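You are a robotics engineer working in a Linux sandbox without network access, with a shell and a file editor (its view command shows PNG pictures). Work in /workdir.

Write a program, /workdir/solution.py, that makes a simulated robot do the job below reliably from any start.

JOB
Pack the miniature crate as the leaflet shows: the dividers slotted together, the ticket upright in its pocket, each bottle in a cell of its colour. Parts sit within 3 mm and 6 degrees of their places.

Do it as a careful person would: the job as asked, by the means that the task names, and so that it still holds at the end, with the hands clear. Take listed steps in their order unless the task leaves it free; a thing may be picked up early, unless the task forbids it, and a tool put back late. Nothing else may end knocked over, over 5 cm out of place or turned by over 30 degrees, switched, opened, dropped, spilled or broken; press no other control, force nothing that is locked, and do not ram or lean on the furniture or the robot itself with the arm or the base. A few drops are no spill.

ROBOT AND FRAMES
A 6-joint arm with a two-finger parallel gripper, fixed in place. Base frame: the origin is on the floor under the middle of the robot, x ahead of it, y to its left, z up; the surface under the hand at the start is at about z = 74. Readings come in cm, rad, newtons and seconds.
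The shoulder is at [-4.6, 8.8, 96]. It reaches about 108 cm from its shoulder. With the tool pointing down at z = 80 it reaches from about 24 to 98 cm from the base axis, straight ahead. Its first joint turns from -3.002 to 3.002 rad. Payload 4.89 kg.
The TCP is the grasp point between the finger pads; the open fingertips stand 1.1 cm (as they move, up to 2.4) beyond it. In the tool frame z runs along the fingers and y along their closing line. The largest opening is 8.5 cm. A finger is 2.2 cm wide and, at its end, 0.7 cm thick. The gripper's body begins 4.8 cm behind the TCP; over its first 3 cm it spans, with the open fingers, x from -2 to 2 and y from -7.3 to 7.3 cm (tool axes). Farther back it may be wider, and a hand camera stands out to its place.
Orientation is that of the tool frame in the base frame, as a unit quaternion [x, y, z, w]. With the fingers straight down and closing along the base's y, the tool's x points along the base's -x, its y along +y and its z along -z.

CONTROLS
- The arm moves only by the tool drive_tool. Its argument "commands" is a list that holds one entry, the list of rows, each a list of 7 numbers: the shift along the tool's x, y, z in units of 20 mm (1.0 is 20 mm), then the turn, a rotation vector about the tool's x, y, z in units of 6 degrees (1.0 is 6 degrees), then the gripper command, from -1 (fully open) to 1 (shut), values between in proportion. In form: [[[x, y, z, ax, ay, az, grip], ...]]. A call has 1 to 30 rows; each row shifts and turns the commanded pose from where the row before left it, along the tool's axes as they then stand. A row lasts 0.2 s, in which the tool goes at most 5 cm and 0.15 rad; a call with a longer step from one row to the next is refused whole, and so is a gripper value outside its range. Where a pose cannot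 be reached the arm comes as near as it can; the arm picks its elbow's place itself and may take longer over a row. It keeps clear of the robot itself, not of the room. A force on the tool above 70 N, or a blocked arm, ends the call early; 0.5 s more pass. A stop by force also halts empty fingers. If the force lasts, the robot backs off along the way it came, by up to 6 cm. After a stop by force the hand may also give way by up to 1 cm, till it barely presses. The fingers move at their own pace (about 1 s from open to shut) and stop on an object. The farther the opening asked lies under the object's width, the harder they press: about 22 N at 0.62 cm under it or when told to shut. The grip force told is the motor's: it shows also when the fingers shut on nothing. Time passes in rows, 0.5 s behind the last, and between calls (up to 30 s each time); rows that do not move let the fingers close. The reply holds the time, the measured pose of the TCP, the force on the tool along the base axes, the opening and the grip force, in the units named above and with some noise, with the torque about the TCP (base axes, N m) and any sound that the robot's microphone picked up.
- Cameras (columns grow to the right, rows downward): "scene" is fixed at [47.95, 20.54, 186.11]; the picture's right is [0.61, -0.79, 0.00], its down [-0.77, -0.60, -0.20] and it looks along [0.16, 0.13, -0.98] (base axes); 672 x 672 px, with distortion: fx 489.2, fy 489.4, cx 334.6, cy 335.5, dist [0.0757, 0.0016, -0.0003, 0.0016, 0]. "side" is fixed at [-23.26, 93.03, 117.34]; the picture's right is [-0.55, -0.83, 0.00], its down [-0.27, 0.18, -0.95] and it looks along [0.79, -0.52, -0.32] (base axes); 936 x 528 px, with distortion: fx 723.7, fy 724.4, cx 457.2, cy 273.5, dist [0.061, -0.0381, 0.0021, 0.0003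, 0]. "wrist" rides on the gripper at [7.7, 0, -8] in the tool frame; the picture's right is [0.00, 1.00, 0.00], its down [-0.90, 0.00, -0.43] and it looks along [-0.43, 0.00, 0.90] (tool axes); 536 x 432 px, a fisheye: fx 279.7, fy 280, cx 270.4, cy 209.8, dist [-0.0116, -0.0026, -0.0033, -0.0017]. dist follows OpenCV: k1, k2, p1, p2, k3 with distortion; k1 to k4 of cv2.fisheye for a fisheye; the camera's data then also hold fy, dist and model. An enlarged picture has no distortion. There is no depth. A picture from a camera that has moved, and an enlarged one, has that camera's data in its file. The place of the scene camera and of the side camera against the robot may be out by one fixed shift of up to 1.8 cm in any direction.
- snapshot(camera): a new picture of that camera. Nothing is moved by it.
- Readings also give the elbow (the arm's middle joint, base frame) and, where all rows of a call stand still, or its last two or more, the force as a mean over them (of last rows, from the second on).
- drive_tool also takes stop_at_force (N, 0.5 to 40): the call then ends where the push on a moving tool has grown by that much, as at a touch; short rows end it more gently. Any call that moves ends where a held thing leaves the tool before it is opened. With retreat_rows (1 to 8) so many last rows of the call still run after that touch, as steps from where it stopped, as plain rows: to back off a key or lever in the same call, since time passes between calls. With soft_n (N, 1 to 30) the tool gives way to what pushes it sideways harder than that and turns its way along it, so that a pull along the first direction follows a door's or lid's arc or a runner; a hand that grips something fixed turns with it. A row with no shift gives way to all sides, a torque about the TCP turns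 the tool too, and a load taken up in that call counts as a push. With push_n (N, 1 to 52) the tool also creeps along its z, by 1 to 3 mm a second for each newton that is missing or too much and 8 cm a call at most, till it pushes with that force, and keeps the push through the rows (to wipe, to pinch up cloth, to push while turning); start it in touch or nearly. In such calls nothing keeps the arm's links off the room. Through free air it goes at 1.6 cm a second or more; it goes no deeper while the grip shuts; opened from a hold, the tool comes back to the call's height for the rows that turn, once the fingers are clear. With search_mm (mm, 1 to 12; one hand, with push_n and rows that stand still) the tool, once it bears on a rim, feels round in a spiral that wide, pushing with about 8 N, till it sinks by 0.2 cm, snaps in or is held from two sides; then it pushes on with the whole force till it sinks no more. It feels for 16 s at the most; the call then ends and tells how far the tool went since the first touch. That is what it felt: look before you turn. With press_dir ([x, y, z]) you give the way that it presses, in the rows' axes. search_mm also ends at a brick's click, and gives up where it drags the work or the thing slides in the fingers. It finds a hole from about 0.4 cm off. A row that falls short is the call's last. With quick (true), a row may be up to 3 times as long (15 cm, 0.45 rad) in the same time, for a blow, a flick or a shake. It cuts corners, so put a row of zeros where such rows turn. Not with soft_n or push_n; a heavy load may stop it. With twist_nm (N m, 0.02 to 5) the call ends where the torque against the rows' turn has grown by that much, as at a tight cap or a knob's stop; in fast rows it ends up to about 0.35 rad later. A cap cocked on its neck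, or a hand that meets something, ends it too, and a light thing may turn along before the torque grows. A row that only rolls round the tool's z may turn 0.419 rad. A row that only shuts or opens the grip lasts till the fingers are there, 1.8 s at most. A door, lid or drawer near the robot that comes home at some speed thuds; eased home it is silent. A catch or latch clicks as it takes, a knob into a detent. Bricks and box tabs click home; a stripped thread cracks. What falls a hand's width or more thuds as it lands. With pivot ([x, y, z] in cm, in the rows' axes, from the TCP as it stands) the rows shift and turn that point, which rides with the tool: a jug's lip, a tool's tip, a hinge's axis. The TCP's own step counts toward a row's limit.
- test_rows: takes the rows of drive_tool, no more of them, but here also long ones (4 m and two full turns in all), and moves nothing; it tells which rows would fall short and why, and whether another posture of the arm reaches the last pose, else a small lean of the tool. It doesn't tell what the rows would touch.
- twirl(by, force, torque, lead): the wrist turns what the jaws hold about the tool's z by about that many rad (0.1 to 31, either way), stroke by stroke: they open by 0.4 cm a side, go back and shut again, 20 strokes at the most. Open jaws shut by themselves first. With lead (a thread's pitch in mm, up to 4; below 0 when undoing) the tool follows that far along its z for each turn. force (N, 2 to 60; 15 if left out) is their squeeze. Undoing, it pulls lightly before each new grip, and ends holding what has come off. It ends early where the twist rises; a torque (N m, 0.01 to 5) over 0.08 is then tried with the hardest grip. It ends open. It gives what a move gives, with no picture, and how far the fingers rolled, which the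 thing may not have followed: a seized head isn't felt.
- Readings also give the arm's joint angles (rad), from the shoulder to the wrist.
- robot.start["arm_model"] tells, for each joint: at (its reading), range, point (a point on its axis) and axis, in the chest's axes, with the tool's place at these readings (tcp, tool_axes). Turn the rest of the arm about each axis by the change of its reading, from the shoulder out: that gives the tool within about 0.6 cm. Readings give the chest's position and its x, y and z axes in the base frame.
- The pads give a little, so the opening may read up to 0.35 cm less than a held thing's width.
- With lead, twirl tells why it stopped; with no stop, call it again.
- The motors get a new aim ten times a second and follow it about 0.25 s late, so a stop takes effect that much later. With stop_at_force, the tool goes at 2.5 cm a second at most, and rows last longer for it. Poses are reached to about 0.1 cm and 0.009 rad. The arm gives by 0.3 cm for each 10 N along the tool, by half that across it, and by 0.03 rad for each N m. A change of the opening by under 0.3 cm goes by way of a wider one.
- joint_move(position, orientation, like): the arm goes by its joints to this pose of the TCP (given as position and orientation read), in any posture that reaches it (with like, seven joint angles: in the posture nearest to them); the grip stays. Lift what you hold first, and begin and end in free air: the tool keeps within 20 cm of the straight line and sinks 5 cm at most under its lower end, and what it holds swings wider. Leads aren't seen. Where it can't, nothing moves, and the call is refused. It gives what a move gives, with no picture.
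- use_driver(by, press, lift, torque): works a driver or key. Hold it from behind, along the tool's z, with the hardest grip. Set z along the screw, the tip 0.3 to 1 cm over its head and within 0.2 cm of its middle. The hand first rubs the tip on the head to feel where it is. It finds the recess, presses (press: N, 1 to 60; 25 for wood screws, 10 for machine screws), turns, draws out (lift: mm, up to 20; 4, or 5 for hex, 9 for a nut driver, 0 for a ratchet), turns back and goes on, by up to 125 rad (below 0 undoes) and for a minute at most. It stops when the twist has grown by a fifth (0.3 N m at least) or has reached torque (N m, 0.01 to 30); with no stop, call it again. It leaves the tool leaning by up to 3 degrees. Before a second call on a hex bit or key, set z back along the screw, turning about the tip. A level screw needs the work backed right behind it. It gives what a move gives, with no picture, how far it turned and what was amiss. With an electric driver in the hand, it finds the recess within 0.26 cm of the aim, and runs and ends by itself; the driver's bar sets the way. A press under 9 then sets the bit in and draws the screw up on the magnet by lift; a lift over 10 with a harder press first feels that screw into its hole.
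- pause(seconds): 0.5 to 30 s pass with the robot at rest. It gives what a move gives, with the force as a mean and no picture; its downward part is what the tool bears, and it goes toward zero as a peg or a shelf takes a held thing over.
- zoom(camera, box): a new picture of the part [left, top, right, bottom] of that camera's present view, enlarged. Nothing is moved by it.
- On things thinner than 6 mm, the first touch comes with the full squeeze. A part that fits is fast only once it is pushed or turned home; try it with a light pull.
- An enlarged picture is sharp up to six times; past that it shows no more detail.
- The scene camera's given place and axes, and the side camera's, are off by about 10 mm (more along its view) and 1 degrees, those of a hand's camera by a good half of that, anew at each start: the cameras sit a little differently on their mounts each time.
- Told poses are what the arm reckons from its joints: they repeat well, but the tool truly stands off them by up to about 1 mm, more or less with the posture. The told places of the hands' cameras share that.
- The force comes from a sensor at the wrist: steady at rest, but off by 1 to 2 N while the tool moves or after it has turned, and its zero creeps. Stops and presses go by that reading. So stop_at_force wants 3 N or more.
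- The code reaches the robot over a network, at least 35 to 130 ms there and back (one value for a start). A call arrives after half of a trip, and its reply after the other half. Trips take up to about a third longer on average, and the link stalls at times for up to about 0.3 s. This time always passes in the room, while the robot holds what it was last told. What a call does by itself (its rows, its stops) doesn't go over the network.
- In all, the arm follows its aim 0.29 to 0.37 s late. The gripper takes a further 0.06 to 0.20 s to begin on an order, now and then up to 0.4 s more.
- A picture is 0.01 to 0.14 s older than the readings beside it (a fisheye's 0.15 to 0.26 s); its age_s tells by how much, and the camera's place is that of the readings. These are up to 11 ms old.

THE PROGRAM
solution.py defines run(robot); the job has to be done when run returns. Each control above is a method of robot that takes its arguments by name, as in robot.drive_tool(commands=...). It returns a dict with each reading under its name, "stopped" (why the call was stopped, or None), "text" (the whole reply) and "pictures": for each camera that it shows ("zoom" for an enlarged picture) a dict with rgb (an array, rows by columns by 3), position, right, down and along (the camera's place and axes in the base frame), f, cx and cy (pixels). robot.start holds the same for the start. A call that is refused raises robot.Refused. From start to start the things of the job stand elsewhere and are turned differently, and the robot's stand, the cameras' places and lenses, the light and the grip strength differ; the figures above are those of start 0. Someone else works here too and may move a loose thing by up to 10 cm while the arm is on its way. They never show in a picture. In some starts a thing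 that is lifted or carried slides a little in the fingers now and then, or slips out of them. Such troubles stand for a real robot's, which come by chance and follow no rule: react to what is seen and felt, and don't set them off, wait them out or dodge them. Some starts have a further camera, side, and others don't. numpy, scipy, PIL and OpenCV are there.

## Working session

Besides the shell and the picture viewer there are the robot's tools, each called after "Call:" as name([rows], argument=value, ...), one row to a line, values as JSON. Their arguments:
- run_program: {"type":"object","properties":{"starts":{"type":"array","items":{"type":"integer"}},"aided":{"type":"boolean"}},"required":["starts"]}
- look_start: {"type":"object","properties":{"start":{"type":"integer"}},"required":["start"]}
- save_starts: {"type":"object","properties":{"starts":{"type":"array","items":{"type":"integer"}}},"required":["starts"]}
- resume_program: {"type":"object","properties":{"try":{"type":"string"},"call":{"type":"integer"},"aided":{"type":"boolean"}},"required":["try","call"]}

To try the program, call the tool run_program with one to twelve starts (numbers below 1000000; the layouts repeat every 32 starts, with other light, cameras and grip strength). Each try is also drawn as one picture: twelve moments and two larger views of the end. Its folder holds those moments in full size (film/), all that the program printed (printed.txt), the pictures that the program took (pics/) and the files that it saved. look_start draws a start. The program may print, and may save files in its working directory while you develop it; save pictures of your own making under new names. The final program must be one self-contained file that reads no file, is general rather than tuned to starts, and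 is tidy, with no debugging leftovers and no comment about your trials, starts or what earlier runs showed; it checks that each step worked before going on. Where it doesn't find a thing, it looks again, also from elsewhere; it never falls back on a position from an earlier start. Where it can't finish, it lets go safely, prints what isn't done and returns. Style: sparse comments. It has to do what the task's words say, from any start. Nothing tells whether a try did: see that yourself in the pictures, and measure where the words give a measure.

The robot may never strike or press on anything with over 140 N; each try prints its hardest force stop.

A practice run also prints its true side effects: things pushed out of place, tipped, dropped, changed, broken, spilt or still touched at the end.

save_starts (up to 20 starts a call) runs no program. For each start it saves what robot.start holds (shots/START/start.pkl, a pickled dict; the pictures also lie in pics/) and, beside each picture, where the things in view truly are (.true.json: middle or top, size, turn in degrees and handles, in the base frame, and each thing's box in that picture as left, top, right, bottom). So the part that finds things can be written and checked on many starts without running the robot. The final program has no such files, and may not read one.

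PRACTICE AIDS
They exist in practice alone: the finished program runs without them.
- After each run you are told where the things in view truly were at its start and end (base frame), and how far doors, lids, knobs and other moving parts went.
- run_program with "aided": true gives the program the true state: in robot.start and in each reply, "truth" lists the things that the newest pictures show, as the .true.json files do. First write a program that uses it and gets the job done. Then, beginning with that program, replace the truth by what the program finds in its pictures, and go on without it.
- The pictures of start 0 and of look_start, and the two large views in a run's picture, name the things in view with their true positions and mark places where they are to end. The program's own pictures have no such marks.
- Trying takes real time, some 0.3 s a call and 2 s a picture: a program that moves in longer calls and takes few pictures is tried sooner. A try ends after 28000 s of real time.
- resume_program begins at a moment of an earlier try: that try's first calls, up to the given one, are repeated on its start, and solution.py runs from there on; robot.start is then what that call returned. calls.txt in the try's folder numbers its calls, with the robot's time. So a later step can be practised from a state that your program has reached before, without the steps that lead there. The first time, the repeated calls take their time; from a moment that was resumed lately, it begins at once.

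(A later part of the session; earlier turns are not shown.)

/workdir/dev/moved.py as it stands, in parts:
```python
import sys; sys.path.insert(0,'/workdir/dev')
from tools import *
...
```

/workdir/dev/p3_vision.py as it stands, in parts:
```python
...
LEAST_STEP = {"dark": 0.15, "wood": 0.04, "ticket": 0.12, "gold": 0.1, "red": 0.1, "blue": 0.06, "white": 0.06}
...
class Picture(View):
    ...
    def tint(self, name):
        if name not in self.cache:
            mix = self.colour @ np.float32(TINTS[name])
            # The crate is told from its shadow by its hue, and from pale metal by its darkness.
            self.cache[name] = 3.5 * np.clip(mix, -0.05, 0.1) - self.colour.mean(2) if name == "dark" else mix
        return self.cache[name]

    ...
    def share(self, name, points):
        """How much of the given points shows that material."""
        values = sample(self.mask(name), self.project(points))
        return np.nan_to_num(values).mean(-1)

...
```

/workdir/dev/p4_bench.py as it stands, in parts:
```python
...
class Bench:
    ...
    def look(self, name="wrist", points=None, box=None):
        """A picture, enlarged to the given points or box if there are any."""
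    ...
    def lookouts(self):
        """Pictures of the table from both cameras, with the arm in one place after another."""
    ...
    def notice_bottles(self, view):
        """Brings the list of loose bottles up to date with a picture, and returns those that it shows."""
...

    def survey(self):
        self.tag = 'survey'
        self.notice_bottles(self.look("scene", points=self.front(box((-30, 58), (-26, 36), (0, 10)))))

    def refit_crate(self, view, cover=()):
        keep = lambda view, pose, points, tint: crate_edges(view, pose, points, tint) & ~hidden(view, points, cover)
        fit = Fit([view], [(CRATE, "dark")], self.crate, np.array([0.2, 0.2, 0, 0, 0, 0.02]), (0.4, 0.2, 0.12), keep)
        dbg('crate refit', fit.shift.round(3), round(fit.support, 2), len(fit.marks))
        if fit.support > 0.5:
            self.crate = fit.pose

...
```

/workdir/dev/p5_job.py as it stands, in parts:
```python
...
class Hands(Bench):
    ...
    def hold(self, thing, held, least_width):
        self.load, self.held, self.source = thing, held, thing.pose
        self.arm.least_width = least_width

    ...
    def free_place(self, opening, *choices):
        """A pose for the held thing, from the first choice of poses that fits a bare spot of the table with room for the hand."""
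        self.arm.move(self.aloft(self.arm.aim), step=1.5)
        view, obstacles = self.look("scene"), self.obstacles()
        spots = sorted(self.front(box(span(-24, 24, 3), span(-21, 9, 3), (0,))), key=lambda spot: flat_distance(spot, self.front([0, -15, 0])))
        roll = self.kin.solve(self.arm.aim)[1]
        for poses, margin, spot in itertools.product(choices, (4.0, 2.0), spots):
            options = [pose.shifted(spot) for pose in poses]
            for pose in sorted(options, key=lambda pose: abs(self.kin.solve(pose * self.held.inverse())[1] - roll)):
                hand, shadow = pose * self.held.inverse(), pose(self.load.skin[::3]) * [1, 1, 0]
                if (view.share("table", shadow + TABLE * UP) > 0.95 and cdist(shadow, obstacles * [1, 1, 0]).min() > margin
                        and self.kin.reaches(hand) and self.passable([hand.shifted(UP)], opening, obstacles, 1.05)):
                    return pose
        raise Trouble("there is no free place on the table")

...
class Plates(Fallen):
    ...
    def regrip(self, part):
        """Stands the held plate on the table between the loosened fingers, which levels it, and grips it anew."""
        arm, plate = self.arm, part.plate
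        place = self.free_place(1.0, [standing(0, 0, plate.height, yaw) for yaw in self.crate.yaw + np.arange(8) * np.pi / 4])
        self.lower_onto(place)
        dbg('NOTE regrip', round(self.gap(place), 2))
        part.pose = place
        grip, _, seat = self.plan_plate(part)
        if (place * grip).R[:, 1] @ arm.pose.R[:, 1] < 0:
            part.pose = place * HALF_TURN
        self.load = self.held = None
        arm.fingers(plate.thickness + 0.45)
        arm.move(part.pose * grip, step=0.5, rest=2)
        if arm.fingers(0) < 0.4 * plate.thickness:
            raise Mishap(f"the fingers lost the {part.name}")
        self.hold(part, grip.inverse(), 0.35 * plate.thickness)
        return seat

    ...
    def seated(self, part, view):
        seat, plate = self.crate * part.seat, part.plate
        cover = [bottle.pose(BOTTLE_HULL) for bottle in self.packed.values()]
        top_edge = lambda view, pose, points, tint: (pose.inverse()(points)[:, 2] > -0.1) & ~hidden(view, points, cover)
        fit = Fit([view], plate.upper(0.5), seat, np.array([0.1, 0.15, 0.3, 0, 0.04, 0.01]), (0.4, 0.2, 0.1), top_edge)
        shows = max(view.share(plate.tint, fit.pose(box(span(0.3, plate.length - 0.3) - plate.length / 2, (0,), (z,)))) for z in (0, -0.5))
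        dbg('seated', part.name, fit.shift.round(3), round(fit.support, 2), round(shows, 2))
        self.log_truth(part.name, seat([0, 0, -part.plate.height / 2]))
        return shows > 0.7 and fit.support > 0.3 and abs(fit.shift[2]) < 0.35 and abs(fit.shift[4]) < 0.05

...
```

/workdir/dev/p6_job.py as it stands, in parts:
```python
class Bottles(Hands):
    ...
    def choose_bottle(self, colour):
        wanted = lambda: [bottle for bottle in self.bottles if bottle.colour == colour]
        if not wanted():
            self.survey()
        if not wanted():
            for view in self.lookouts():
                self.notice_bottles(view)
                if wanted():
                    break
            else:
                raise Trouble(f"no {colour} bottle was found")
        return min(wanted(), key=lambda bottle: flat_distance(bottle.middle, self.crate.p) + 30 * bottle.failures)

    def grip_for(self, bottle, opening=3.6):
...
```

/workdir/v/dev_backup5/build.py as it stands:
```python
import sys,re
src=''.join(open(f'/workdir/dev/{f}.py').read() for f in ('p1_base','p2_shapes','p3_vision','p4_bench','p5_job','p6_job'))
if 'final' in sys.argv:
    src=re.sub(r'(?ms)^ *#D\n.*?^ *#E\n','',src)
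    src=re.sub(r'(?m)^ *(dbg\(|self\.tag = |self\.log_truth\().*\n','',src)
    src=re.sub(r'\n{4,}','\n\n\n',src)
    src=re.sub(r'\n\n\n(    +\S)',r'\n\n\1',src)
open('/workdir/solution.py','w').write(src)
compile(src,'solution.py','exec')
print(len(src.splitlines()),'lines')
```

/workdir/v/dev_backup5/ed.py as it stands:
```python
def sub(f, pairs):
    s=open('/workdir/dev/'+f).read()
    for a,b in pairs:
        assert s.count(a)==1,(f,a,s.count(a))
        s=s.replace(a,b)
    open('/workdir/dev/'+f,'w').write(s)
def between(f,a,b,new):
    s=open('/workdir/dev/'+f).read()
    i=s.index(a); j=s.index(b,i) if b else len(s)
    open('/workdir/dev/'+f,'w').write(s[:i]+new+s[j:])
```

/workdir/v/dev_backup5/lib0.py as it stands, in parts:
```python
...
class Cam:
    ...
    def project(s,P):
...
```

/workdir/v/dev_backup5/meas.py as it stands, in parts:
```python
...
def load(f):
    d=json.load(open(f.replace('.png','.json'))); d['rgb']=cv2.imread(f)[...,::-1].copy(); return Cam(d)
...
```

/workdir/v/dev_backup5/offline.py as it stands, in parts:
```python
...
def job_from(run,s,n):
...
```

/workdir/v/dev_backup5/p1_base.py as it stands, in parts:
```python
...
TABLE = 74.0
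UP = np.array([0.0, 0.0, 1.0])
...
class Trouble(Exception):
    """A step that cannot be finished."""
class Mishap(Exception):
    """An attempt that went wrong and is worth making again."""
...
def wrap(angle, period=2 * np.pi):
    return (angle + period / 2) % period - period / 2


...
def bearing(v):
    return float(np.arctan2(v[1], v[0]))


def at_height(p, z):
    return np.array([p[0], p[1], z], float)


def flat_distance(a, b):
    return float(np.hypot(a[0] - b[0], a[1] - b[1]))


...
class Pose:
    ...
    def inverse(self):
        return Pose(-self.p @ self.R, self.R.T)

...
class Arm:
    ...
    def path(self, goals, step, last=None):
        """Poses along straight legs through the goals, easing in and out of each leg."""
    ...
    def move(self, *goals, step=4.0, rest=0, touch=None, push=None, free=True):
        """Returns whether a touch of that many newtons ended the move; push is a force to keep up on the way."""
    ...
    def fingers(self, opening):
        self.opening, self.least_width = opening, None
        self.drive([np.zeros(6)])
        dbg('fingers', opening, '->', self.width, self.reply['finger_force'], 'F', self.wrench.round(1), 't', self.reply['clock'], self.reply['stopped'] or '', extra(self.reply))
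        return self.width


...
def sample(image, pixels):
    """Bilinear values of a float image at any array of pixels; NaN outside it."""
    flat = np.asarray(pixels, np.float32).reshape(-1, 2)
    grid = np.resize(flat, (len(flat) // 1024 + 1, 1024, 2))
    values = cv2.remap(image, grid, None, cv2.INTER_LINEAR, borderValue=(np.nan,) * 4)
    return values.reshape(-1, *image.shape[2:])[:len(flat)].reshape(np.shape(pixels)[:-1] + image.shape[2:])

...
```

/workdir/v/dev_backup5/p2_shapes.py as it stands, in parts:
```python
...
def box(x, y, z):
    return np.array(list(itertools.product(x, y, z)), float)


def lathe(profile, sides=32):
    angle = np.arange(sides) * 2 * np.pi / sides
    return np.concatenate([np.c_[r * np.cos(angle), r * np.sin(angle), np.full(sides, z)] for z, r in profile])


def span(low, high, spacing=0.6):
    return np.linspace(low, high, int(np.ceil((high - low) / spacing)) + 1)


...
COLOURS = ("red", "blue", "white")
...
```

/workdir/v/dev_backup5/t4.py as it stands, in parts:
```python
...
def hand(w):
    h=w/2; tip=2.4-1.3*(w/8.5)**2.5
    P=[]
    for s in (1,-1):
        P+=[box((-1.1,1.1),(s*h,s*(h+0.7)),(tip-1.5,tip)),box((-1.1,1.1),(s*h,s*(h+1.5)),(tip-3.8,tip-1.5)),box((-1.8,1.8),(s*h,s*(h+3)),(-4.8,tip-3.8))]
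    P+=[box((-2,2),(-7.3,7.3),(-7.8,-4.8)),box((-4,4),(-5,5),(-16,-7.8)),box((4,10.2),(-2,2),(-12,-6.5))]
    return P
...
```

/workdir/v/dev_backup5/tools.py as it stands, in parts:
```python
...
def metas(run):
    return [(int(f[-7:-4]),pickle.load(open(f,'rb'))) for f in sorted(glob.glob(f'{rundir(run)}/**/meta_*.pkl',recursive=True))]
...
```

```bash
cd /workdir/dev; cat > /tmp/e1.py <<'EOF'
import sys; sys.path.insert(0,'/workdir/dev')
from ed import *
sub('p5_job.py',[('''        shows = max(view.share(plate.tint, fit.pose(box(span(0.3, plate.length - 0.3) - plate.length / 2, (0,), (z,)))) for z in (0, -0.5))
''','''        edge = fit.pose(box(span(0.3, plate.length - 0.3) - plate.length / 2, (0,), (0,)))
        shows = (sample(view.tint(plate.tint), view.project(edge)) > LEAST_STEP[plate.tint]).mean()
'''),
('''        arm.move(part.pose * grip, step=0.5, rest=2)
        if arm.fingers(0) < 0.4 * plate.thickness:
            raise Mishap(f"the fingers lost the {part.name}")
        self.hold(part, grip.inverse(), 0.35 * plate.thickness)
''','''        arm.move(part.pose * grip, step=0.5, rest=2, touch=8)
        if arm.fingers(0) < 0.4 * plate.thickness:
            raise Mishap(f"the fingers lost the {part.name}")
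        self.hold(part, arm.aim.inverse() * part.pose, 0.35 * plate.thickness)
'''),
('''                hand, shadow = pose * self.held.inverse(), pose(self.load.skin[::3]) * [1, 1, 0]
                if (view.share("table", shadow + TABLE * UP) > 0.95 and cdist(shadow, obstacles * [1, 1, 0]).min() > margin
''','''                hand, shadow = pose * self.held.inverse(), pose(self.load.skin[::3]) * [1, 1, 0]
                around = at_height(hand.p, TABLE) + lathe([(0, margin), (0, 1.75 * margin)])
                if (min(view.share("table", shadow + TABLE * UP), view.share("table", around)) > 0.95
                        and cdist(shadow, obstacles * [1, 1, 0]).min() > margin
''')])
sub('p4_bench.py',[('''    def survey(self):
        self.tag = 'survey'
        self.notice_bottles(self.look("scene", points=self.front(box((-30, 58), (-26, 36), (0, 10)))))
''','''    def survey(self):
        """Looks about until every bottle is accounted for, or there is nowhere left to look from."""
        self.tag = 'survey'
        overview = self.look("scene", points=self.front(box((-30, 58), (-26, 36), (0, 10))))
        for view in itertools.chain([overview], self.lookouts()):
            self.notice_bottles(view)
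            known = [bottle.colour for bottle in [*self.bottles, *self.packed.values()]]
            if all(known.count(colour) >= 4 for colour in COLOURS):
                return
''')])
sub('p6_job.py',[('''        wanted = lambda: [bottle for bottle in self.bottles if bottle.colour == colour]
        if not wanted():
            self.survey()
        if not wanted():
            for view in self.lookouts():
                self.notice_bottles(view)
                if wanted():
                    break
            else:
                raise Trouble(f"no {colour} bottle was found")
        return min(wanted(), key=lambda bottle: flat_distance(bottle.middle, self.crate.p) + 30 * bottle.failures)
''','''        if not any(bottle.colour == colour for bottle in self.bottles):
            self.survey()
        wanted = [bottle for bottle in self.bottles if bottle.colour == colour]
        if not wanted:
            raise Trouble(f"no {colour} bottle was found")
        return min(wanted, key=lambda bottle: flat_distance(bottle.middle, self.crate.p) + 30 * bottle.failures)
''')])
EOF
python /tmp/e1.py; python build.py; cat x_inject.py; cat mkx.py; cat moved.py
```

```text
1874 lines
SALT = 0
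PLATES, BOTTLES = 1, 2
class Job(Job):
    def __init__(self, robot):
        super().__init__(robot)
        self.rng = rng = np.random.default_rng(int(robot.start['position'][0] * 100) % 9973 + 10000 * SALT)
        self.todo = {self.parts[i]: (0 if rng.random() < 0.7 else rng.random(), 0) for i in rng.choice(6, PLATES, replace=False)}
        self.todo.update({int(c): (rng.choice([0, rng.random(), 0.93, 1.0]), rng.choice([0, 0.35, 0.35])) for c in rng.choice(12, BOTTLES, replace=False)})

    def inject(self, key, seat):
        if key in self.todo:
            f, tilt = self.todo.pop(key)
            a, b = self.aloft(self.arm.aim), self.aloft(seat * self.held.inverse())
            if f:
                path = self.arm.path([b], 1.0, a)
                self.travel(path[int(f * (len(path) - 1))])
            else:
                self.arm.move(a, step=3)
            if tilt:
                self.arm.move(self.kin.eased(Pose(self.arm.aim.p, rot(tilt * heading(self.rng.random() * 6.3)) @ self.arm.aim.R)), rest=1)
            print('INJECT', self.load.name, round(f, 2), tilt, 'call', self.robot.calls)
            dbg('NOTE INJECT', self.load.name, round(f, 2), tilt, 'call', self.robot.calls)
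            self.arm.fingers(self.arm.width + 0.8)
            raise Slipped('injected')

    def check_held_plate(self, seat, slack):
        self.inject(self.load, seat)
        super().check_held_plate(seat, slack)

    def lower_into_cell(self, seat):
        self.inject(len(self.packed), seat)
        return super().lower_into_cell(seat)
import sys,os
files=[f for f in ('p1_base','p2_shapes','p3_vision','p4_bench','p5_job','p6_job') if os.path.exists(f'/workdir/dev/{f}.py')]
src=''.join(open(f'/workdir/dev/{f}.py').read() for f in files)+''.join('\n\n'+open(a).read() for a in sys.argv[1:])
open('/workdir/solution.py','w').write(src); compile(src,'s','exec')
import sys; sys.path.insert(0,'/workdir/dev')
from tools import *
for d in [d for r in sys.argv[1:] for d in sorted(glob.glob(f'/workdir/runs/{int(r):03d}_*'))]:
    run=(int(os.path.basename(d)[:3]),int(d.split('start')[-1]))
    pos={}; names=set()
    for n,m in metas(run):
        T=m['truth']; T=(T.get('things') if isinstance(T,dict) else T) or []
        for t in T:
            c=np.array(t['centre']); names.add(t['name'])
            if m['crate'] and flat_distance(c,m['crate'][0])<10.5 or c[2]>79.5: continue
            L=pos.setdefault(t['name'],[])
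            if not any(flat_distance(c,p)<0.7 for p,_ in L): L.append((c,n))
    want={'long divider':2,'short divider':3,'batch ticket':1}
    print(run,{k:[(p[:2].tolist(),n) for p,n in v] for k,v in pos.items() if len(v)>want.get(k,4)})
print(names)
```

```bash
cd /workdir/dev; cat > /tmp/t7.py <<'EOF'
import sys; sys.path.insert(0,'/workdir/dev')
from offline import *
rows=[]
for r,ss in ((24,range(32,40)),(25,range(40,48))):
  for s in ss:
    ms=metas((r,s))
    n,m=[(n,m) for n,m in ms if m['tag']=='survey'][0]
    job=job_from(r,s,n)
    P=np.array([job.crate.inverse()(b.pose.p)[:2] for b in job_from(r,s,n+1).bottles])
    W=np.array([b.pose.p for b in job_from(r,s,n+1).bottles])-job.kin.foot
    home=bearing(job.crate.p-job.kin.foot)
    print(s,len(P),'range',P.min(0).round(),P.max(0).round(),'radius',np.hypot(*W.T[:2]).min().round(),np.hypot(*W.T[:2]).max().round(),'turn',wrap(np.arctan2(W[:,1],W[:,0])-home).min().round(2),wrap(np.arctan2(W[:,1],W[:,0])-home).max().round(2),'rack',job.crate.inverse()(job.rack.p).round(), 'crate r',np.hypot(*(job.crate.p-job.kin.foot)[:2]).round())
EOF
python /tmp/t7.py
```

```text
32 12 range [ -8. -22.] [42. 26.] radius 56.0 104.0 turn -0.58 0.09 rack [-21.  -1.   0.] crate r 71.0
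33 12 range [  1. -17.] [49. 24.] radius 49.0 91.0 turn -0.73 -0.05 rack [-23.   7.   0.] crate r 67.0
34 12 range [ -0. -19.] [43. 24.] radius 53.0 96.0 turn -0.63 -0.04 rack [-22.   5.   0.] crate r 75.0
35 12 range [-11. -16.] [47. 19.] radius 56.0 97.0 turn -0.65 0.13 rack [-29.  -7.   0.] crate r 71.0
36 11 range [ -5. -17.] [44. 23.] radius 55.0 95.0 turn -0.61 0.04 rack [-30.   1.   0.] crate r 75.0
37 12 range [-17. -26.] [39. 23.] radius 46.0 97.0 turn -0.6 0.2 rack [-27. -10.   0.] crate r 72.0
38 12 range [  2. -19.] [40. 16.] radius 53.0 90.0 turn -0.53 -0.04 rack [-24.   3.   0.] crate r 72.0
39 12 range [ -1. -17.] [40. 27.] radius 47.0 93.0 turn -0.58 0.0 rack [-23.  -3.   0.] crate r 62.0
40 11 range [  1. -12.] [44. 23.] radius 49.0 86.0 turn -0.69 -0.06 rack [-23.   8.   0.] crate r 64.0
41 11 range [ -3. -17.] [45. 29.] radius 49.0 99.0 turn -0.59 0.02 rack [-25.  -8.   0.] crate r 67.0
42 12 range [ -8. -14.] [45. 17.] radius 57.0 88.0 turn -0.61 0.08 rack [-25.   2.   0.] crate r 72.0
43 11 range [ -8. -17.] [44. 30.] radius 61.0 104.0 turn -0.63 0.07 rack [-26. -10.   0.] crate r 72.0
44 12 range [ -7. -21.] [49. 20.] radius 51.0 93.0 turn -0.61 0.14 rack [-23.   3.   0.] crate r 72.0
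45 12 range [ -4. -22.] [51. 19.] radius 45.0 91.0 turn -0.74 0.05 rack [-22.   8.   0.] crate r 67.0
46 9 range [ 13. -20.] [39. 19.] radius 57.0 96.0 turn -0.5 -0.18 rack [-23.  -5.   0.] crate r 78.0
47 9 range [  7. -24.] [47. 22.] radius 43.0 92.0 turn -0.62 -0.13 rack [-26.  -1.   0.] crate r 69.0
```

Call:
run_program(starts=[64,65,66,67,68,69,70,71], aided=true)

```text
start 64: the program ran to its end; ended at 636 s after 370 calls; force stops 0; side effects: none; picture: runs/027_start64/film.png
truly, at the start (base frame, cm): long divider middle [41.2, 72.3, 77.6], turned -21.0 degrees; long divider middle [42.6, 76.1, 77.6], turned -21.0 degrees; short divider middle [37.0, 61.1, 77.6], turned -21.0 degrees; short divider middle [38.4, 64.8, 77.6], turned -21.0 degrees; short divider middle [39.8, 68.6, 77.6], turned -21.0 degrees; batch ticket middle [35.7, 57.4, 77.9], turned -21.0 degrees; round red miniature middle [89.4, 32.8, 78.9], turned 159.0 degrees; round blue miniature middle [73.4, 51.8, 78.9], turned -11.0 degrees; round white miniature middle [78.9, 29.4, 78.9], turned -180.0 degrees; round red miniature middle [78.5, 43.3, 78.9], turned 129.0 degrees; round blue miniature middle [55.0, 28.8, 78.9], turned 65.0 degrees; round white miniature middle [84.3, 45.5, 78.9], turned 46.0 degrees; round red miniature middle [60.2, 15.7, 78.9], turned -170.0 degrees; round blue miniature middle [80.5, 17.8, 78.9], turned -119.0 degrees; round white miniature middle [68.2, 31.3, 78.9], turned 4.0 degrees; round red miniature middle [100.3, 43.3, 78.9], turned 10.0 degrees
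truly, at the end (base frame, cm): long divider middle [53.3, 50.6, 77.4], turned -45.0 degrees; long divider middle [56.2, 53.5, 77.4], turned -45.0 degrees; short divider middle [51.8, 54.9, 77.4], turned 45.0 degrees; short divider middle [57.6, 49.2, 77.4], turned 45.0 degrees; short divider middle [54.7, 52.1, 77.4], turned 45.0 degrees; batch ticket middle [49.9, 47.2, 78.7], turned -44.0 degrees; round red miniature middle [56.2, 50.6, 79.3], turned 159.0 degrees; round blue miniature middle [50.4, 56.5, 79.3], turned 49.0 degrees; round white miniature middle [56.1, 44.9, 79.3], turned -165.0 degrees; round red miniature middle [53.4, 59.3, 79.3], turned 144.0 degrees; round blue miniature middle [59.1, 47.8, 79.3], turned 80.0 degrees; round white miniature middle [47.6, 53.5, 79.3], turned 46.0 degrees; round red miniature middle [62.0, 50.6, 79.3], turned -143.0 degrees; round blue miniature middle [53.4, 47.6, 79.3], turned -82.0 degrees; round white miniature middle [53.4, 53.6, 79.3], turned 18.0 degrees; round red miniature middle [50.4, 50.7, 79.3], turned 70.0 degrees
The crate is packed.

start 65: the program ran to its end; ended at 676 s after 367 calls; force stops 0; side effects: none; picture: runs/027_start65/film.png
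truly, at the start (base frame, cm): long divider middle [35.0, 82.0, 77.6], turned -29.0 degrees; long divider middle [36.9, 85.5, 77.6], turned -29.0 degrees; short divider middle [29.2, 71.5, 77.6], turned -29.0 degrees; short divider middle [31.2, 75.0, 77.6], turned -29.0 degrees; short divider middle [33.1, 78.5, 77.6], turned -29.0 degrees; batch ticket middle [27.3, 68.1, 77.9], turned -29.0 degrees; round red miniature middle [61.2, 24.6, 78.9], turned 166.0 degrees; round blue miniature middle [50.9, 39.4, 78.9], turned -111.0 degrees; round white miniature middle [66.1, 31.7, 78.9], turned 102.0 degrees; round red miniature middle [56.0, 66.4, 78.9], turned -135.0 degrees; round blue miniature middle [44.0, 32.7, 78.9], turned 155.0 degrees; round white miniature middle [78.5, 54.6, 78.9], turned 159.0 degrees; round red miniature middle [59.0, 60.2, 78.9], turned -30.0 degrees; round blue miniature middle [84.2, 29.5, 78.9], turned 155.0 degrees; round white miniature middle [73.9, 17.9, 78.9], turned 148.0 degrees; round red miniature middle [76.5, 45.5, 78.9], turned -158.0 degrees
truly, at the end (base frame, cm): long divider middle [42.8, 54.0, 77.4], turned -45.0 degrees; long divider middle [45.6, 56.9, 77.4], turned -45.0 degrees; short divider middle [41.3, 58.4, 77.4], turned 45.0 degrees; short divider middle [47.2, 52.6, 77.4], turned -135.0 degrees; short divider middle [44.2, 55.5, 77.4], turned -135.0 degrees; batch ticket middle [39.3, 50.5, 78.7], turned -45.0 degrees; round red miniature middle [39.9, 54.1, 79.3], turned -164.0 degrees; round blue miniature middle [45.6, 59.8, 79.3], turned -96.0 degrees; round white miniature middle [48.5, 57.0, 79.3], turned 132.0 degrees; round red miniature middle [51.4, 54.0, 79.3], turned -135.0 degrees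; round blue miniature middle [48.5, 51.1, 79.3], turned 170.0 degrees; round white miniature middle [42.8, 56.9, 79.3], turned 159.0 degrees; round red miniature middle [42.8, 62.7, 79.3], turned -15.0 degrees; round blue miniature middle [42.8, 51.1, 79.3], turned 140.0 degrees; round white miniature middle [45.7, 48.2, 79.3], turned 148.0 degrees; round red miniature middle [45.7, 54.0, 79.3], turned -128.0 degrees
The crate is packed.

start 66: the program ran to its end; ended at 672 s after 385 calls; force stops 0; side effects: none; picture: runs/027_start66/film.png
truly, at the start (base frame, cm): long divider middle [33.8, 87.7, 77.6], turned -62.0 degrees; long divider middle [37.3, 89.6, 77.6], turned -62.0 degrees; short divider middle [23.2, 82.1, 77.6], turned -62.0 degrees; short divider middle [26.7, 84.0, 77.6], turned -62.0 degrees; short divider middle [30.2, 85.9, 77.6], turned -62.0 degrees; batch ticket middle [19.7, 80.3, 77.9], turned -62.0 degrees; round red miniature middle [51.3, 28.7, 78.9], turned 7.0 degrees; round blue miniature middle [63.4, 66.9, 78.9], turned 99.0 degrees; round white miniature middle [48.9, 75.2, 78.9], turned 33.0 degrees; round red miniature middle [52.5, 43.4, 78.9], turned 115.0 degrees; round blue miniature middle [39.9, 48.8, 78.9], turned -105.0 degrees; round white miniature middle [77.4, 48.2, 78.9], turned 4.0 degrees; round red miniature middle [64.1, 28.8, 78.9], turned -10.0 degrees; round blue miniature middle [54.4, 58.7, 78.9], turned -86.0 degrees; round white miniature middle [70.5, 52.6, 78.9], turned 62.0 degrees; round red miniature middle [64.8, 57.4, 78.9], turned 124.0 degrees
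truly, at the end (base frame, cm): long divider middle [39.3, 64.7, 77.4], turned -45.0 degrees; long divider middle [42.2, 67.7, 77.4], turned -45.0 degrees; short divider middle [37.7, 69.1, 77.4], turned -135.0 degrees; short divider middle [43.6, 63.3, 77.4], turned -135.0 degrees; short divider middle [40.7, 66.2, 77.4], turned -135.0 degrees; batch ticket middle [35.8, 61.3, 78.7], turned -45.0 degrees; round red miniature middle [42.2, 64.7, 79.3], turned 37.0 degrees; round blue miniature middle [45.1, 61.9, 79.3], turned 115.0 degrees; round white miniature middle [45.0, 67.7, 79.3], turned 33.0 degrees; round red miniature middle [39.3, 73.5, 79.3], turned 146.0 degrees; round blue miniature middle [36.3, 70.6, 79.3], turned -45.0 degrees; round white miniature middle [42.2, 58.9, 79.3], turned -11.0 degrees; round red miniature middle [36.4, 64.7, 79.3], turned -10.0 degrees; round blue miniature middle [42.2, 70.6, 79.3], turned -70.0 degrees; round white miniature middle [39.2, 67.7, 79.3], turned 47.0 degrees; round red miniature middle [47.9, 64.7, 79.3], turned 139.0 degrees
The crate is packed.

start 67: the program ran to its end; ended at 646 s after 374 calls; force stops 0; side effects: none; picture: runs/027_start67/film.png
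truly, at the start (base frame, cm): long divider middle [31.4, 73.6, 77.6], turned -16.0 degrees; long divider middle [32.5, 77.4, 77.6], turned -16.0 degrees; short divider middle [28.1, 62.0, 77.6], turned -16.0 degrees; short divider middle [29.2, 65.9, 77.6], turned -16.0 degrees; short divider middle [30.3, 69.7, 77.6], turned -16.0 degrees; batch ticket middle [27.1, 58.3, 77.9], turned -16.0 degrees; round red miniature middle [75.2, 52.8, 78.9], turned -24.0 degrees; round blue miniature middle [69.7, 61.6, 78.9], turned -65.0 degrees; round white miniature middle [89.7, 34.7, 78.9], turned 139.0 degrees; round red miniature middle [39.3, 45.2, 78.9], turned -92.0 degrees; round blue miniature middle [94.0, 40.2, 78.9], turned 21.0 degrees; round white miniature middle [65.3, 37.8, 78.9], turned 61.0 degrees; round red miniature middle [54.6, 33.8, 78.9], turned -74.0 degrees; round blue miniature middle [85.0, 31.5, 78.9], turned -123.0 degrees; round white miniature middle [82.8, 50.2, 78.9], turned -103.0 degrees; round red miniature middle [72.7, 40.2, 78.9], turned -2.0 degrees
truly, at the end (base frame, cm): long divider middle [53.3, 50.5, 77.4], turned -45.0 degrees; long divider middle [56.2, 53.4, 77.4], turned -45.0 degrees; short divider middle [51.8, 54.9, 77.4], turned 45.0 degrees; short divider middle [57.6, 49.1, 77.4], turned 45.0 degrees; short divider middle [54.7, 52.1, 77.4], turned 45.0 degrees; batch ticket middle [49.8, 47.1, 78.7], turned -46.0 degrees; round red miniature middle [56.1, 50.7, 79.3], turned -24.0 degrees; round blue miniature middle [50.4, 56.4, 79.3], turned -95.0 degrees; round white miniature middle [53.4, 53.5, 79.3], turned -176.0 degrees; round red miniature middle [53.2, 59.1, 79.3], turned -92.0 degrees; round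 blue miniature middle [53.2, 47.6, 79.3], turned 21.0 degrees; round white miniature middle [47.5, 53.5, 79.3], turned 60.0 degrees; round red miniature middle [62.1, 50.6, 79.3], turned -58.0 degrees; round blue miniature middle [59.0, 47.7, 79.3], turned -107.0 degrees; round white miniature middle [59.1, 53.6, 79.3], turned -69.0 degrees; round red miniature middle [50.3, 50.6, 79.3], turned 72.0 degrees
Trying again: it slipped out of the fingers.
The crate is packed.

start 68: the program ran to its end; ended at 681 s after 383 calls; force stops 0; side effects: none; picture: runs/027_start68/film.png
truly, at the start (base frame, cm): long divider middle [24.4, 92.9, 77.6], turned -44.0 degrees; long divider middle [27.1, 95.8, 77.6], turned -44.0 degrees; short divider middle [16.1, 84.2, 77.6], turned -44.0 degrees; short divider middle [18.9, 87.1, 77.6], turned -44.0 degrees; short divider middle [21.6, 90.0, 77.6], turned -44.0 degrees; batch ticket middle [13.4, 81.3, 77.9], turned -44.0 degrees; round red miniature middle [32.9, 56.7, 78.9], turned 124.0 degrees; round blue miniature middle [52.5, 30.4, 78.9], turned -62.0 degrees; round white miniature middle [59.4, 65.2, 78.9], turned 94.0 degrees; round red miniature middle [28.4, 79.9, 78.9], turned -42.0 degrees; round blue miniature middle [37.3, 51.3, 78.9], turned -81.0 degrees; round white miniature middle [68.7, 64.0, 78.9], turned 35.0 degrees; round red miniature middle [69.5, 33.7, 78.9], turned -17.0 degrees; round blue miniature middle [59.2, 39.9, 78.9], turned -75.0 degrees; round white miniature middle [76.4, 51.2, 78.9], turned -91.0 degrees; round red miniature middle [50.6, 52.7, 78.9], turned -175.0 degrees
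truly, at the end (base frame, cm): long divider middle [39.1, 64.7, 77.4], turned -45.0 degrees; long divider middle [42.0, 67.6, 77.4], turned -45.0 degrees; short divider middle [37.7, 69.1, 77.4], turned -135.0 degrees; short divider middle [43.5, 63.3, 77.4], turned -135.0 degrees; short divider middle [40.5, 66.2, 77.4], turned 45.0 degrees; batch ticket middle [35.7, 61.3, 78.7], turned -44.0 degrees; round red miniature middle [39.1, 73.4, 79.3], turned 124.0 degrees; round blue miniature middle [39.2, 61.8, 79.3], turned -32.0 degrees; round white miniature middle [44.9, 67.7, 79.3], turned 109.0 degrees; round red miniature middle [42.1, 64.7, 79.3], turned -57.0 degrees; round blue miniature middle [42.1, 70.5, 79.3], turned -66.0 degrees; round white miniature middle [39.2, 67.6, 79.3], turned 65.0 degrees; round red miniature middle [36.3, 64.6, 79.3], turned -2.0 degrees; round blue miniature middle [45.1, 61.8, 79.3], turned -44.0 degrees; round white miniature middle [33.4, 67.6, 79.3], turned -91.0 degrees; round red miniature middle [47.9, 64.7, 79.3], turned -160.0 degrees
The crate is packed.

start 69: the program ran to its end; ended at 686 s after 388 calls; force stops 0; side effects: none; picture: runs/027_start69/film.png
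truly, at the start (base frame, cm): long divider middle [29.4, 72.3, 77.6], turned -46.0 degrees; long divider middle [32.2, 75.1, 77.6], turned -46.0 degrees; short divider middle [20.7, 64.0, 77.6], turned -46.0 degrees; short divider middle [23.6, 66.8, 77.6], turned -46.0 degrees; short divider middle [26.5, 69.6, 77.6], turned -46.0 degrees; batch ticket middle [17.9, 61.3, 77.9], turned -46.0 degrees; round red miniature middle [61.2, 40.6, 78.9], turned -146.0 degrees; round blue miniature middle [87.7, 52.0, 78.9], turned -109.0 degrees; round white miniature middle [46.8, 39.2, 78.9], turned 14.0 degrees; round red miniature middle [69.2, 59.8, 78.9], turned 127.0 degrees; round blue miniature middle [38.3, 32.2, 78.9], turned -25.0 degrees; round white miniature middle [68.5, 44.3, 78.9], turned 5.0 degrees; round red miniature middle [61.8, 67.4, 78.9], turned 178.0 degrees; round blue miniature middle [78.6, 36.9, 78.9], turned -23.0 degrees; round white miniature middle [44.8, 73.1, 78.9], turned -16.0 degrees; round red miniature middle [60.4, 17.5, 78.9], turned -13.0 degrees
truly, at the end (base frame, cm): long divider middle [49.9, 54.0, 77.4], turned -45.0 degrees; long divider middle [52.7, 56.9, 77.4], turned -44.0 degrees; short divider middle [48.3, 58.4, 77.4], turned -135.0 degrees; short divider middle [54.2, 52.6, 77.4], turned -134.0 degrees; short divider middle [51.3, 55.5, 77.4], turned -134.0 degrees; batch ticket middle [46.4, 50.5, 78.7], turned -44.0 degrees; round red miniature middle [58.6, 54.2, 79.3], turned -132.0 degrees; round blue miniature middle [50.0, 51.0, 79.3], turned -154.0 degrees; round white miniature middle [55.7, 57.0, 79.3], turned 29.0 degrees; round red miniature middle [52.8, 54.1, 79.3], turned 127.0 degrees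; round blue miniature middle [52.6, 60.0, 79.3], turned -9.0 degrees; round white miniature middle [44.0, 56.9, 79.3], turned 36.0 degrees; round red miniature middle [49.8, 62.7, 79.3], turned 178.0 degrees; round blue miniature middle [55.9, 51.2, 79.3], turned -8.0 degrees; round white miniature middle [49.9, 57.0, 79.3], turned -46.0 degrees; round red miniature middle [47.0, 53.9, 79.3], turned 17.0 degrees
The crate is packed.

start 70: the program ran to its end; ended at 642 s after 370 calls; force stops 0; side effects: none; picture: runs/027_start70/film.png
truly, at the start (base frame, cm): long divider middle [38.3, 80.1, 77.6], turned -27.0 degrees; long divider middle [40.1, 83.6, 77.6], turned -27.0 degrees; short divider middle [32.9, 69.4, 77.6], turned -27.0 degrees; short divider middle [34.7, 72.9, 77.6], turned -27.0 degrees; short divider middle [36.5, 76.5, 77.6], turned -27.0 degrees; batch ticket middle [31.1, 65.9, 77.9], turned -27.0 degrees; round red miniature middle [83.7, 45.9, 78.9], turned -117.0 degrees; round blue miniature middle [76.1, 35.0, 78.9], turned -1.0 degrees; round white miniature middle [80.6, 39.9, 78.9], turned -13.0 degrees; round red miniature middle [71.6, 54.9, 78.9], turned 11.0 degrees; round blue miniature middle [44.7, 40.2, 78.9], turned -161.0 degrees; round white miniature middle [71.1, 25.2, 78.9], turned -67.0 degrees; round red miniature middle [68.4, 31.1, 78.9], turned -133.0 degrees; round blue miniature middle [67.0, 49.5, 78.9], turned -93.0 degrees; round white miniature middle [53.5, 37.8, 78.9], turned 125.0 degrees; round red miniature middle [46.8, 33.4, 78.9], turned 73.0 degrees
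truly, at the end (base frame, cm): long divider middle [49.9, 54.1, 77.4], turned -45.0 degrees; long divider middle [52.8, 56.9, 77.4], turned -45.0 degrees; short divider middle [48.5, 58.4, 77.4], turned 44.0 degrees; short divider middle [54.3, 52.6, 77.4], turned -136.0 degrees; short divider middle [51.4, 55.5, 77.4], turned -135.0 degrees; batch ticket middle [46.4, 50.6, 78.7], turned -45.0 degrees; round red miniature middle [47.0, 54.1, 79.3], turned -86.0 degrees; round blue miniature middle [49.9, 51.2, 79.3], turned 14.0 degrees; round white miniature middle [49.8, 57.0, 79.3], turned 2.0 degrees; round red miniature middle [50.0, 62.8, 79.3], turned 27.0 degrees; round blue miniature middle [47.1, 59.8, 79.3], turned -116.0 degrees; round white miniature middle [44.1, 57.1, 79.3], turned -22.0 degrees; round red miniature middle [52.8, 54.1, 79.3], turned -103.0 degrees; round blue miniature middle [55.5, 51.1, 79.3], turned -78.0 degrees; round white miniature middle [55.7, 56.9, 79.3], turned 140.0 degrees; round red miniature middle [58.6, 53.9, 79.3], turned 88.0 degrees
The crate is packed.

start 71: the program ran to its end; ended at 677 s after 385 calls; force stops 0; side effects: none; picture: runs/027_start71/film.png
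truly, at the start (base frame, cm): long divider middle [30.2, 66.6, 77.6], turned -48.0 degrees; long divider middle [33.2, 69.3, 77.6], turned -48.0 degrees; short divider middle [21.2, 58.6, 77.6], turned -48.0 degrees; short divider middle [24.2, 61.3, 77.6], turned -48.0 degrees; short divider middle [27.2, 64.0, 77.6], turned -48.0 degrees; batch ticket middle [18.3, 56.1, 77.9], turned -48.0 degrees; round red miniature middle [61.3, 37.1, 78.9], turned -168.0 degrees; round blue miniature middle [73.9, 40.4, 78.9], turned 42.0 degrees; round white miniature middle [53.6, 23.9, 78.9], turned -155.0 degrees; round red miniature middle [50.7, 57.1, 78.9], turned 47.0 degrees; round blue miniature middle [51.4, 17.2, 78.9], turned -175.0 degrees; round white miniature middle [55.0, 33.0, 78.9], turned -125.0 degrees; round red miniature middle [88.9, 42.0, 78.9], turned -22.0 degrees; round blue miniature middle [74.8, 22.8, 78.9], turned -46.0 degrees; round white miniature middle [59.2, 51.1, 78.9], turned 40.0 degrees; round red miniature middle [36.9, 34.5, 78.9], turned -41.0 degrees
truly, at the end (base frame, cm): long divider middle [42.7, 47.1, 77.4], turned -45.0 degrees; long divider middle [45.6, 50.0, 77.4], turned -45.0 degrees; short divider middle [41.3, 51.5, 77.4], turned -135.0 degrees; short divider middle [47.2, 45.7, 77.4], turned -135.0 degrees; short divider middle [44.1, 48.5, 77.4], turned -135.0 degrees; batch ticket middle [39.4, 43.7, 78.7], turned -46.0 degrees; round red miniature middle [45.7, 47.1, 79.3], turned -153.0 degrees; round blue miniature middle [39.8, 53.0, 79.3], turned 28.0 degrees; round white miniature middle [36.9, 50.0, 79.3], turned -155.0 degrees; round red miniature middle [42.8, 55.8, 79.3], turned 47.0 degrees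; round blue miniature middle [48.6, 44.2, 79.3], turned -145.0 degrees; round white miniature middle [42.6, 50.0, 79.3], turned -80.0 degrees; round red miniature middle [39.9, 47.1, 79.3], turned 23.0 degrees; round blue miniature middle [42.8, 44.1, 79.3], turned -16.0 degrees; round white miniature middle [48.5, 50.0, 79.3], turned 40.0 degrees; round red miniature middle [51.4, 47.1, 79.3], turned -41.0 degrees
The crate is packed.
```

```bash
cd /workdir/dev; rm -rf /workdir/v/dev_backup6; cp -r /workdir/dev /workdir/v/dev_backup6; python ev.py 27 | grep -v "slide round" ; python moved.py 27; for d in /workdir/runs/027_*; do echo $d; grep -A1 "survey" $d/log.txt | grep "bottles seen" | tr '\n' ';'; echo; grep "^seated ticket" $d/log.txt | tr '\n' ';'; echo; done; du -sh /workdir/runs; df -h /workdir | tail -1
```

```text
== /workdir/runs/027_start64
381  gap -0.01 catches 1
438  slide long divider [8.1, 0.14, 17.63] -> [2.05, -2.08, 15.1] tilt 0 t 384.7 386.7
439  slide long divider [2.05, -2.08, 15.1] -> [2.04, -1.96, 11.76] tilt 0 t 386.7 390.2
440  slide long divider [2.04, -1.96, 11.76] -> [2.04, -1.98, 7.09] tilt 0 t 390.2 393.0
570 fit 0.98 [ 0.05 -0.02  0.    0.    0.    0.  ] 0.99 moved [-1.8  0.3  0. ]
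  end t 636.3
== /workdir/runs/027_start65
  end t 676.5
== /workdir/runs/027_start66
  end t 672.2
== /workdir/runs/027_start67
429 MISHAP it slipped out of the fingers call 232 t 380.7
435 NOTE strays 0 0 t 383.6
  end t 646.4
== /workdir/runs/027_start68
14  force move [39.77 67.02 89.35] miss [0.04 0.05 0.04] [-0.001 -0.002  0.002] F [ -13.2   -7.5    0.8  129.  -180.    -4. ] w 8.
624  force move [79.57 58.68 89.9 ] miss [ 0.02 -0.02  0.09] [-0.001 -0.    -0.   ] F [  14.3    8.2    0.  -127.   182.    52. ] w
628  force move [79.59 58.72 87.63] miss [ 0.01 -0.03 -0.01] [-0.004 -0.003 -0.004] F [  14.3    7.7    0.3 -129.   188.    53. ] w
  end t 681.1
== /workdir/runs/027_start69
  end t 685.6
== /workdir/runs/027_start70
  end t 642.1
== /workdir/runs/027_start71
240  slide short divider [0.09, 0.04, 2.33] -> [0.18, 0.07, 2.86] tilt 0 t 203.7 210.6
283  gap 0.51 catches 0
  end t 677.4
(27, 64) {}
(27, 65) {}
(27, 66) {}
(27, 67) {}
(27, 68) {}
(27, 69) {}
(27, 70) {}
(27, 71) {}
{'round white miniature', 'batch ticket', 'long divider', 'short divider', 'round blue miniature', 'round red miniature'}
/workdir/runs/027_start64
bottles seen 12 known 12 packed 0;
seated ticket [ 0.04  -0.018 -0.012  0.     0.02   0.003] 1.0 1.0;seated ticket [0.003 0.031 0.022 0.    0.018 0.003] 1.0 1.0;
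/workdir/runs/027_start65
bottles seen 11 known 11 packed 0;bottles seen 11 known 11 packed 0;bottles seen 12 known 12 packed 0;
seated ticket [ 0.018 -0.201  0.027  0.     0.001 -0.   ] 1.0 1.0;seated ticket [ 0.017 -0.185  0.062  0.     0.003  0.   ] 1.0 1.0;
/workdir/runs/027_start66
bottles seen 11 known 11 packed 0;bottles seen 11 known 11 packed 0;bottles seen 12 known 12 packed 0;
seated ticket [ 0.027 -0.012 -0.045  0.    -0.006 -0.001] 1.0 1.0;seated ticket [-0.025 -0.026  0.077  0.     0.    -0.   ] 1.0 1.0;
/workdir/runs/027_start67
bottles seen 12 known 12 packed 0;bottles seen 6 known 10 packed 2;
seated ticket [-0.008 -0.023  0.039  0.    -0.02  -0.003] 1.0 1.0;seated ticket [ 0.018 -0.022  0.109  0.    -0.017 -0.002] 1.0 1.0;
/workdir/runs/027_start68
bottles seen 11 known 11 packed 0;bottles seen 11 known 11 packed 0;bottles seen 12 known 12 packed 0;
seated ticket [-0.019 -0.013 -0.033  0.     0.015  0.002] 1.0 1.0;seated ticket [-0.013 -0.001  0.024  0.     0.012  0.001] 1.0 1.0;
/workdir/runs/027_start69
bottles seen 12 known 12 packed 0;
seated ticket [ 0.046 -0.058 -0.024  0.     0.012  0.002] 1.0 1.0;seated ticket [ 0.045 -0.066  0.065  0.     0.009  0.002] 1.0 1.0;
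/workdir/runs/027_start70
bottles seen 12 known 12 packed 0;
seated ticket [-0.018 -0.068  0.005  0.     0.005  0.   ] 1.0 1.0;seated ticket [-0.035 -0.084 -0.007  0.     0.007  0.001] 1.0 1.0;
/workdir/runs/027_start71
bottles seen 11 known 11 packed 0;bottles seen 10 known 11 packed 0;bottles seen 12 known 13 packed 0;
seated ticket [ 0.012 -0.006 -0.033  0.    -0.029 -0.004] 0.85 0.9;seated ticket [ 0.009  0.108 -0.178  0.    -0.001 -0.   ] 0.24 0.2;seated ticket [-0.026 -0.025 -0.056  0.    -0.019 -0.003] 0.91 0.8;
2.3G	/workdir/runs
/dev/vda        252G  3.7G   78G   5% /
```

```bash
cd /workdir/runs; sed -n 8,20p 027_start68/log.txt | cut -c1-260; echo ...; sed -n 618,634p 027_start68/log.txt | cut -c1-260; echo; grep -n "seated ticket" -B6 027_start71/log.txt | grep -E "pic|seated|refit"; grep -n "bottles seen" 027_start71/log.txt | tr '\n' ';'
```

```text
route 0 3.0
move [38.77 73.42 89.35] miss [0.02 0.1  0.  ] [ 0.004 -0.    -0.   ] F [ -5.8  -3.3   0.6  65.  -81.   -1. ] w 8.51 0.1 t 8.9   
  pic 4 wrist crate call 7
route 0 3.0
move [48.66 63.51 89.35] miss [-0.03 -0.03  0.  ] [ 0.     0.    -0.002] F [ -5.8  -3.5   0.6  56.  -82.    0. ] w 8.51 0.1 t 11.3   
  pic 5 wrist crate call 9
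route 0 3.0
move [39.77 67.02 89.35] miss [0.04 0.05 0.04] [-0.001 -0.002  0.002] F [ -13.2   -7.5    0.8  129.  -180.    -4. ] w 8.51 0.1 t 15.3   
  pic 6 wrist crate call 11
route 0 3.0
move [42.26 64.53 89.35] miss [-0.01 -0.01  0.01] [0.001 0.002 0.001] F [  5.5   2.3  -0.4 -41.   75.    1. ] w 8.51 0.1 t 21.7   
  pic 7 wrist crate call 13
calib [40.691 66.16  74.   ] -45.03881045640918 [0.3138, 0.2247, 0.4064, 0.0114, 0.0047, 0.0016] 0.9964788732394366
...
gap -0.009949916539852666
fingers 2.7 -> 2.68 0.1 F [ 0.   0.4  0.4 -8.  -2.  -4. ] t 637.7  
move [39.23 61.81 88.35] miss [0.03 0.05 0.05] [-0.001 -0.001 -0.004] F [ -0.2   0.8  -0.5 -12.   -4.   -5. ] w 2.68 0.1 t 639.5   
move [39.23 61.81 91.35] miss [0.01 0.06 0.05] [-0.001 -0.001 -0.004] F [-0.4  0.1  0.1 -8.  -8.  -6. ] w 6.01 0.0 t 640.8   
  pic 67 wrist bottle placed call 362
    truth round blue miniature [39.2, 61.8, 79.3] off [-0.02 -0.04 -0.  ] yaw -32.0 tilt 0
route 0 3.0
move [79.57 58.68 89.9 ] miss [ 0.02 -0.02  0.09] [-0.001 -0.    -0.   ] F [  14.3    8.2    0.  -127.   182.    52. ] w 6.01 0.1 t 646.1   
  pic 68 wrist bottle hover call 364
bottles seen 1 known 1 packed 11
fit 0.84 [-0.    0.09  0.    0.    0.    0.  ] 0.87 moved [0. 0. 0.]
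move [79.59 58.72 87.63] miss [ 0.01 -0.03 -0.01] [-0.004 -0.003 -0.004] F [  14.3    7.7    0.3 -129.   188.    53. ] w 3.61 0.1 t 647.5   
move [79.59 58.72 84.03] miss [ 0.02 -0.05  0.1 ] [ 0.001  0.003 -0.002] F [ 0.   0.4  0.3 -6.  -1.   2. ] w 3.61 0.1 t 649.8  6 
fingers 0 -> 1.91 37.7 F [-0.3  0.2  0.1 -2.  -6.   1. ] t 651.4   HELD round red miniature [  4.61 -31.67   6.4 ] tilt 0 z [74.4, 84.2]
route 0 3.0
move [42.15 58.53 96.97] miss [0.01 0.02 0.07] [-0.     0.     0.003] F [-0.3  0.5 -1.4 -4.  -3.  -1. ] w 1.91 38.0 t 656.6    HELD round blue miniature [-1.83  2.97 17.94] tilt 0 z [74.4, 84.2]
move [42.15 58.53 92.54] miss [0.01 0.   0.05] [-0.     0.     0.003] F [ 0.4  0.2 -1.5  1.   6.   3. ] w 1.91 37.7 t 658.8    HELD round blue miniature [-0.57  2.96 13.67] tilt 0 z [74.4, 84.2]

403-  pic 46 wrist ticket placed call 220
404-crate refit [ 0.001  0.034  0.     0.     0.    -0.002] 0.91 170
405:seated ticket [ 0.012 -0.006 -0.033  0.    -0.029 -0.004] 0.85 0.9
650-  pic 72 wrist audit call 381
651-crate refit [-0.011  0.014  0.     0.     0.     0.001] 0.92 83
654-  pic 73 wrist audit call 383
655-crate refit [ 0.052 -0.01   0.     0.     0.    -0.001] 0.96 50
656:seated ticket [ 0.009  0.108 -0.178  0.    -0.001 -0.   ] 0.24 0.2
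658:seated ticket [-0.026 -0.025 -0.056  0.    -0.019 -0.003] 0.91 0.8
54:bottles seen 11 known 11 packed 0;56:bottles seen 10 known 11 packed 0;60:bottles seen 12 known 13 packed 0;410:bottles seen 1 known 13 packed 0;430:bottles seen 2 known 12 packed 1;448:bottles seen 1 known 11 packed 2;468:bottles seen 1 known 10 packed 3;488:bottles seen 1 known 9 packed 4;508:bottles seen 3 known 8 packed 5;528:bottles seen 1 known 7 packed 6;548:bottles seen 2 known 6 packed 7;568:bottles seen 2 known 5 packed 8;589:bottles seen 1 known 4 packed 9;609:bottles seen 1 known 3 packed 10;629:bottles seen 1 known 2 packed 11;
```

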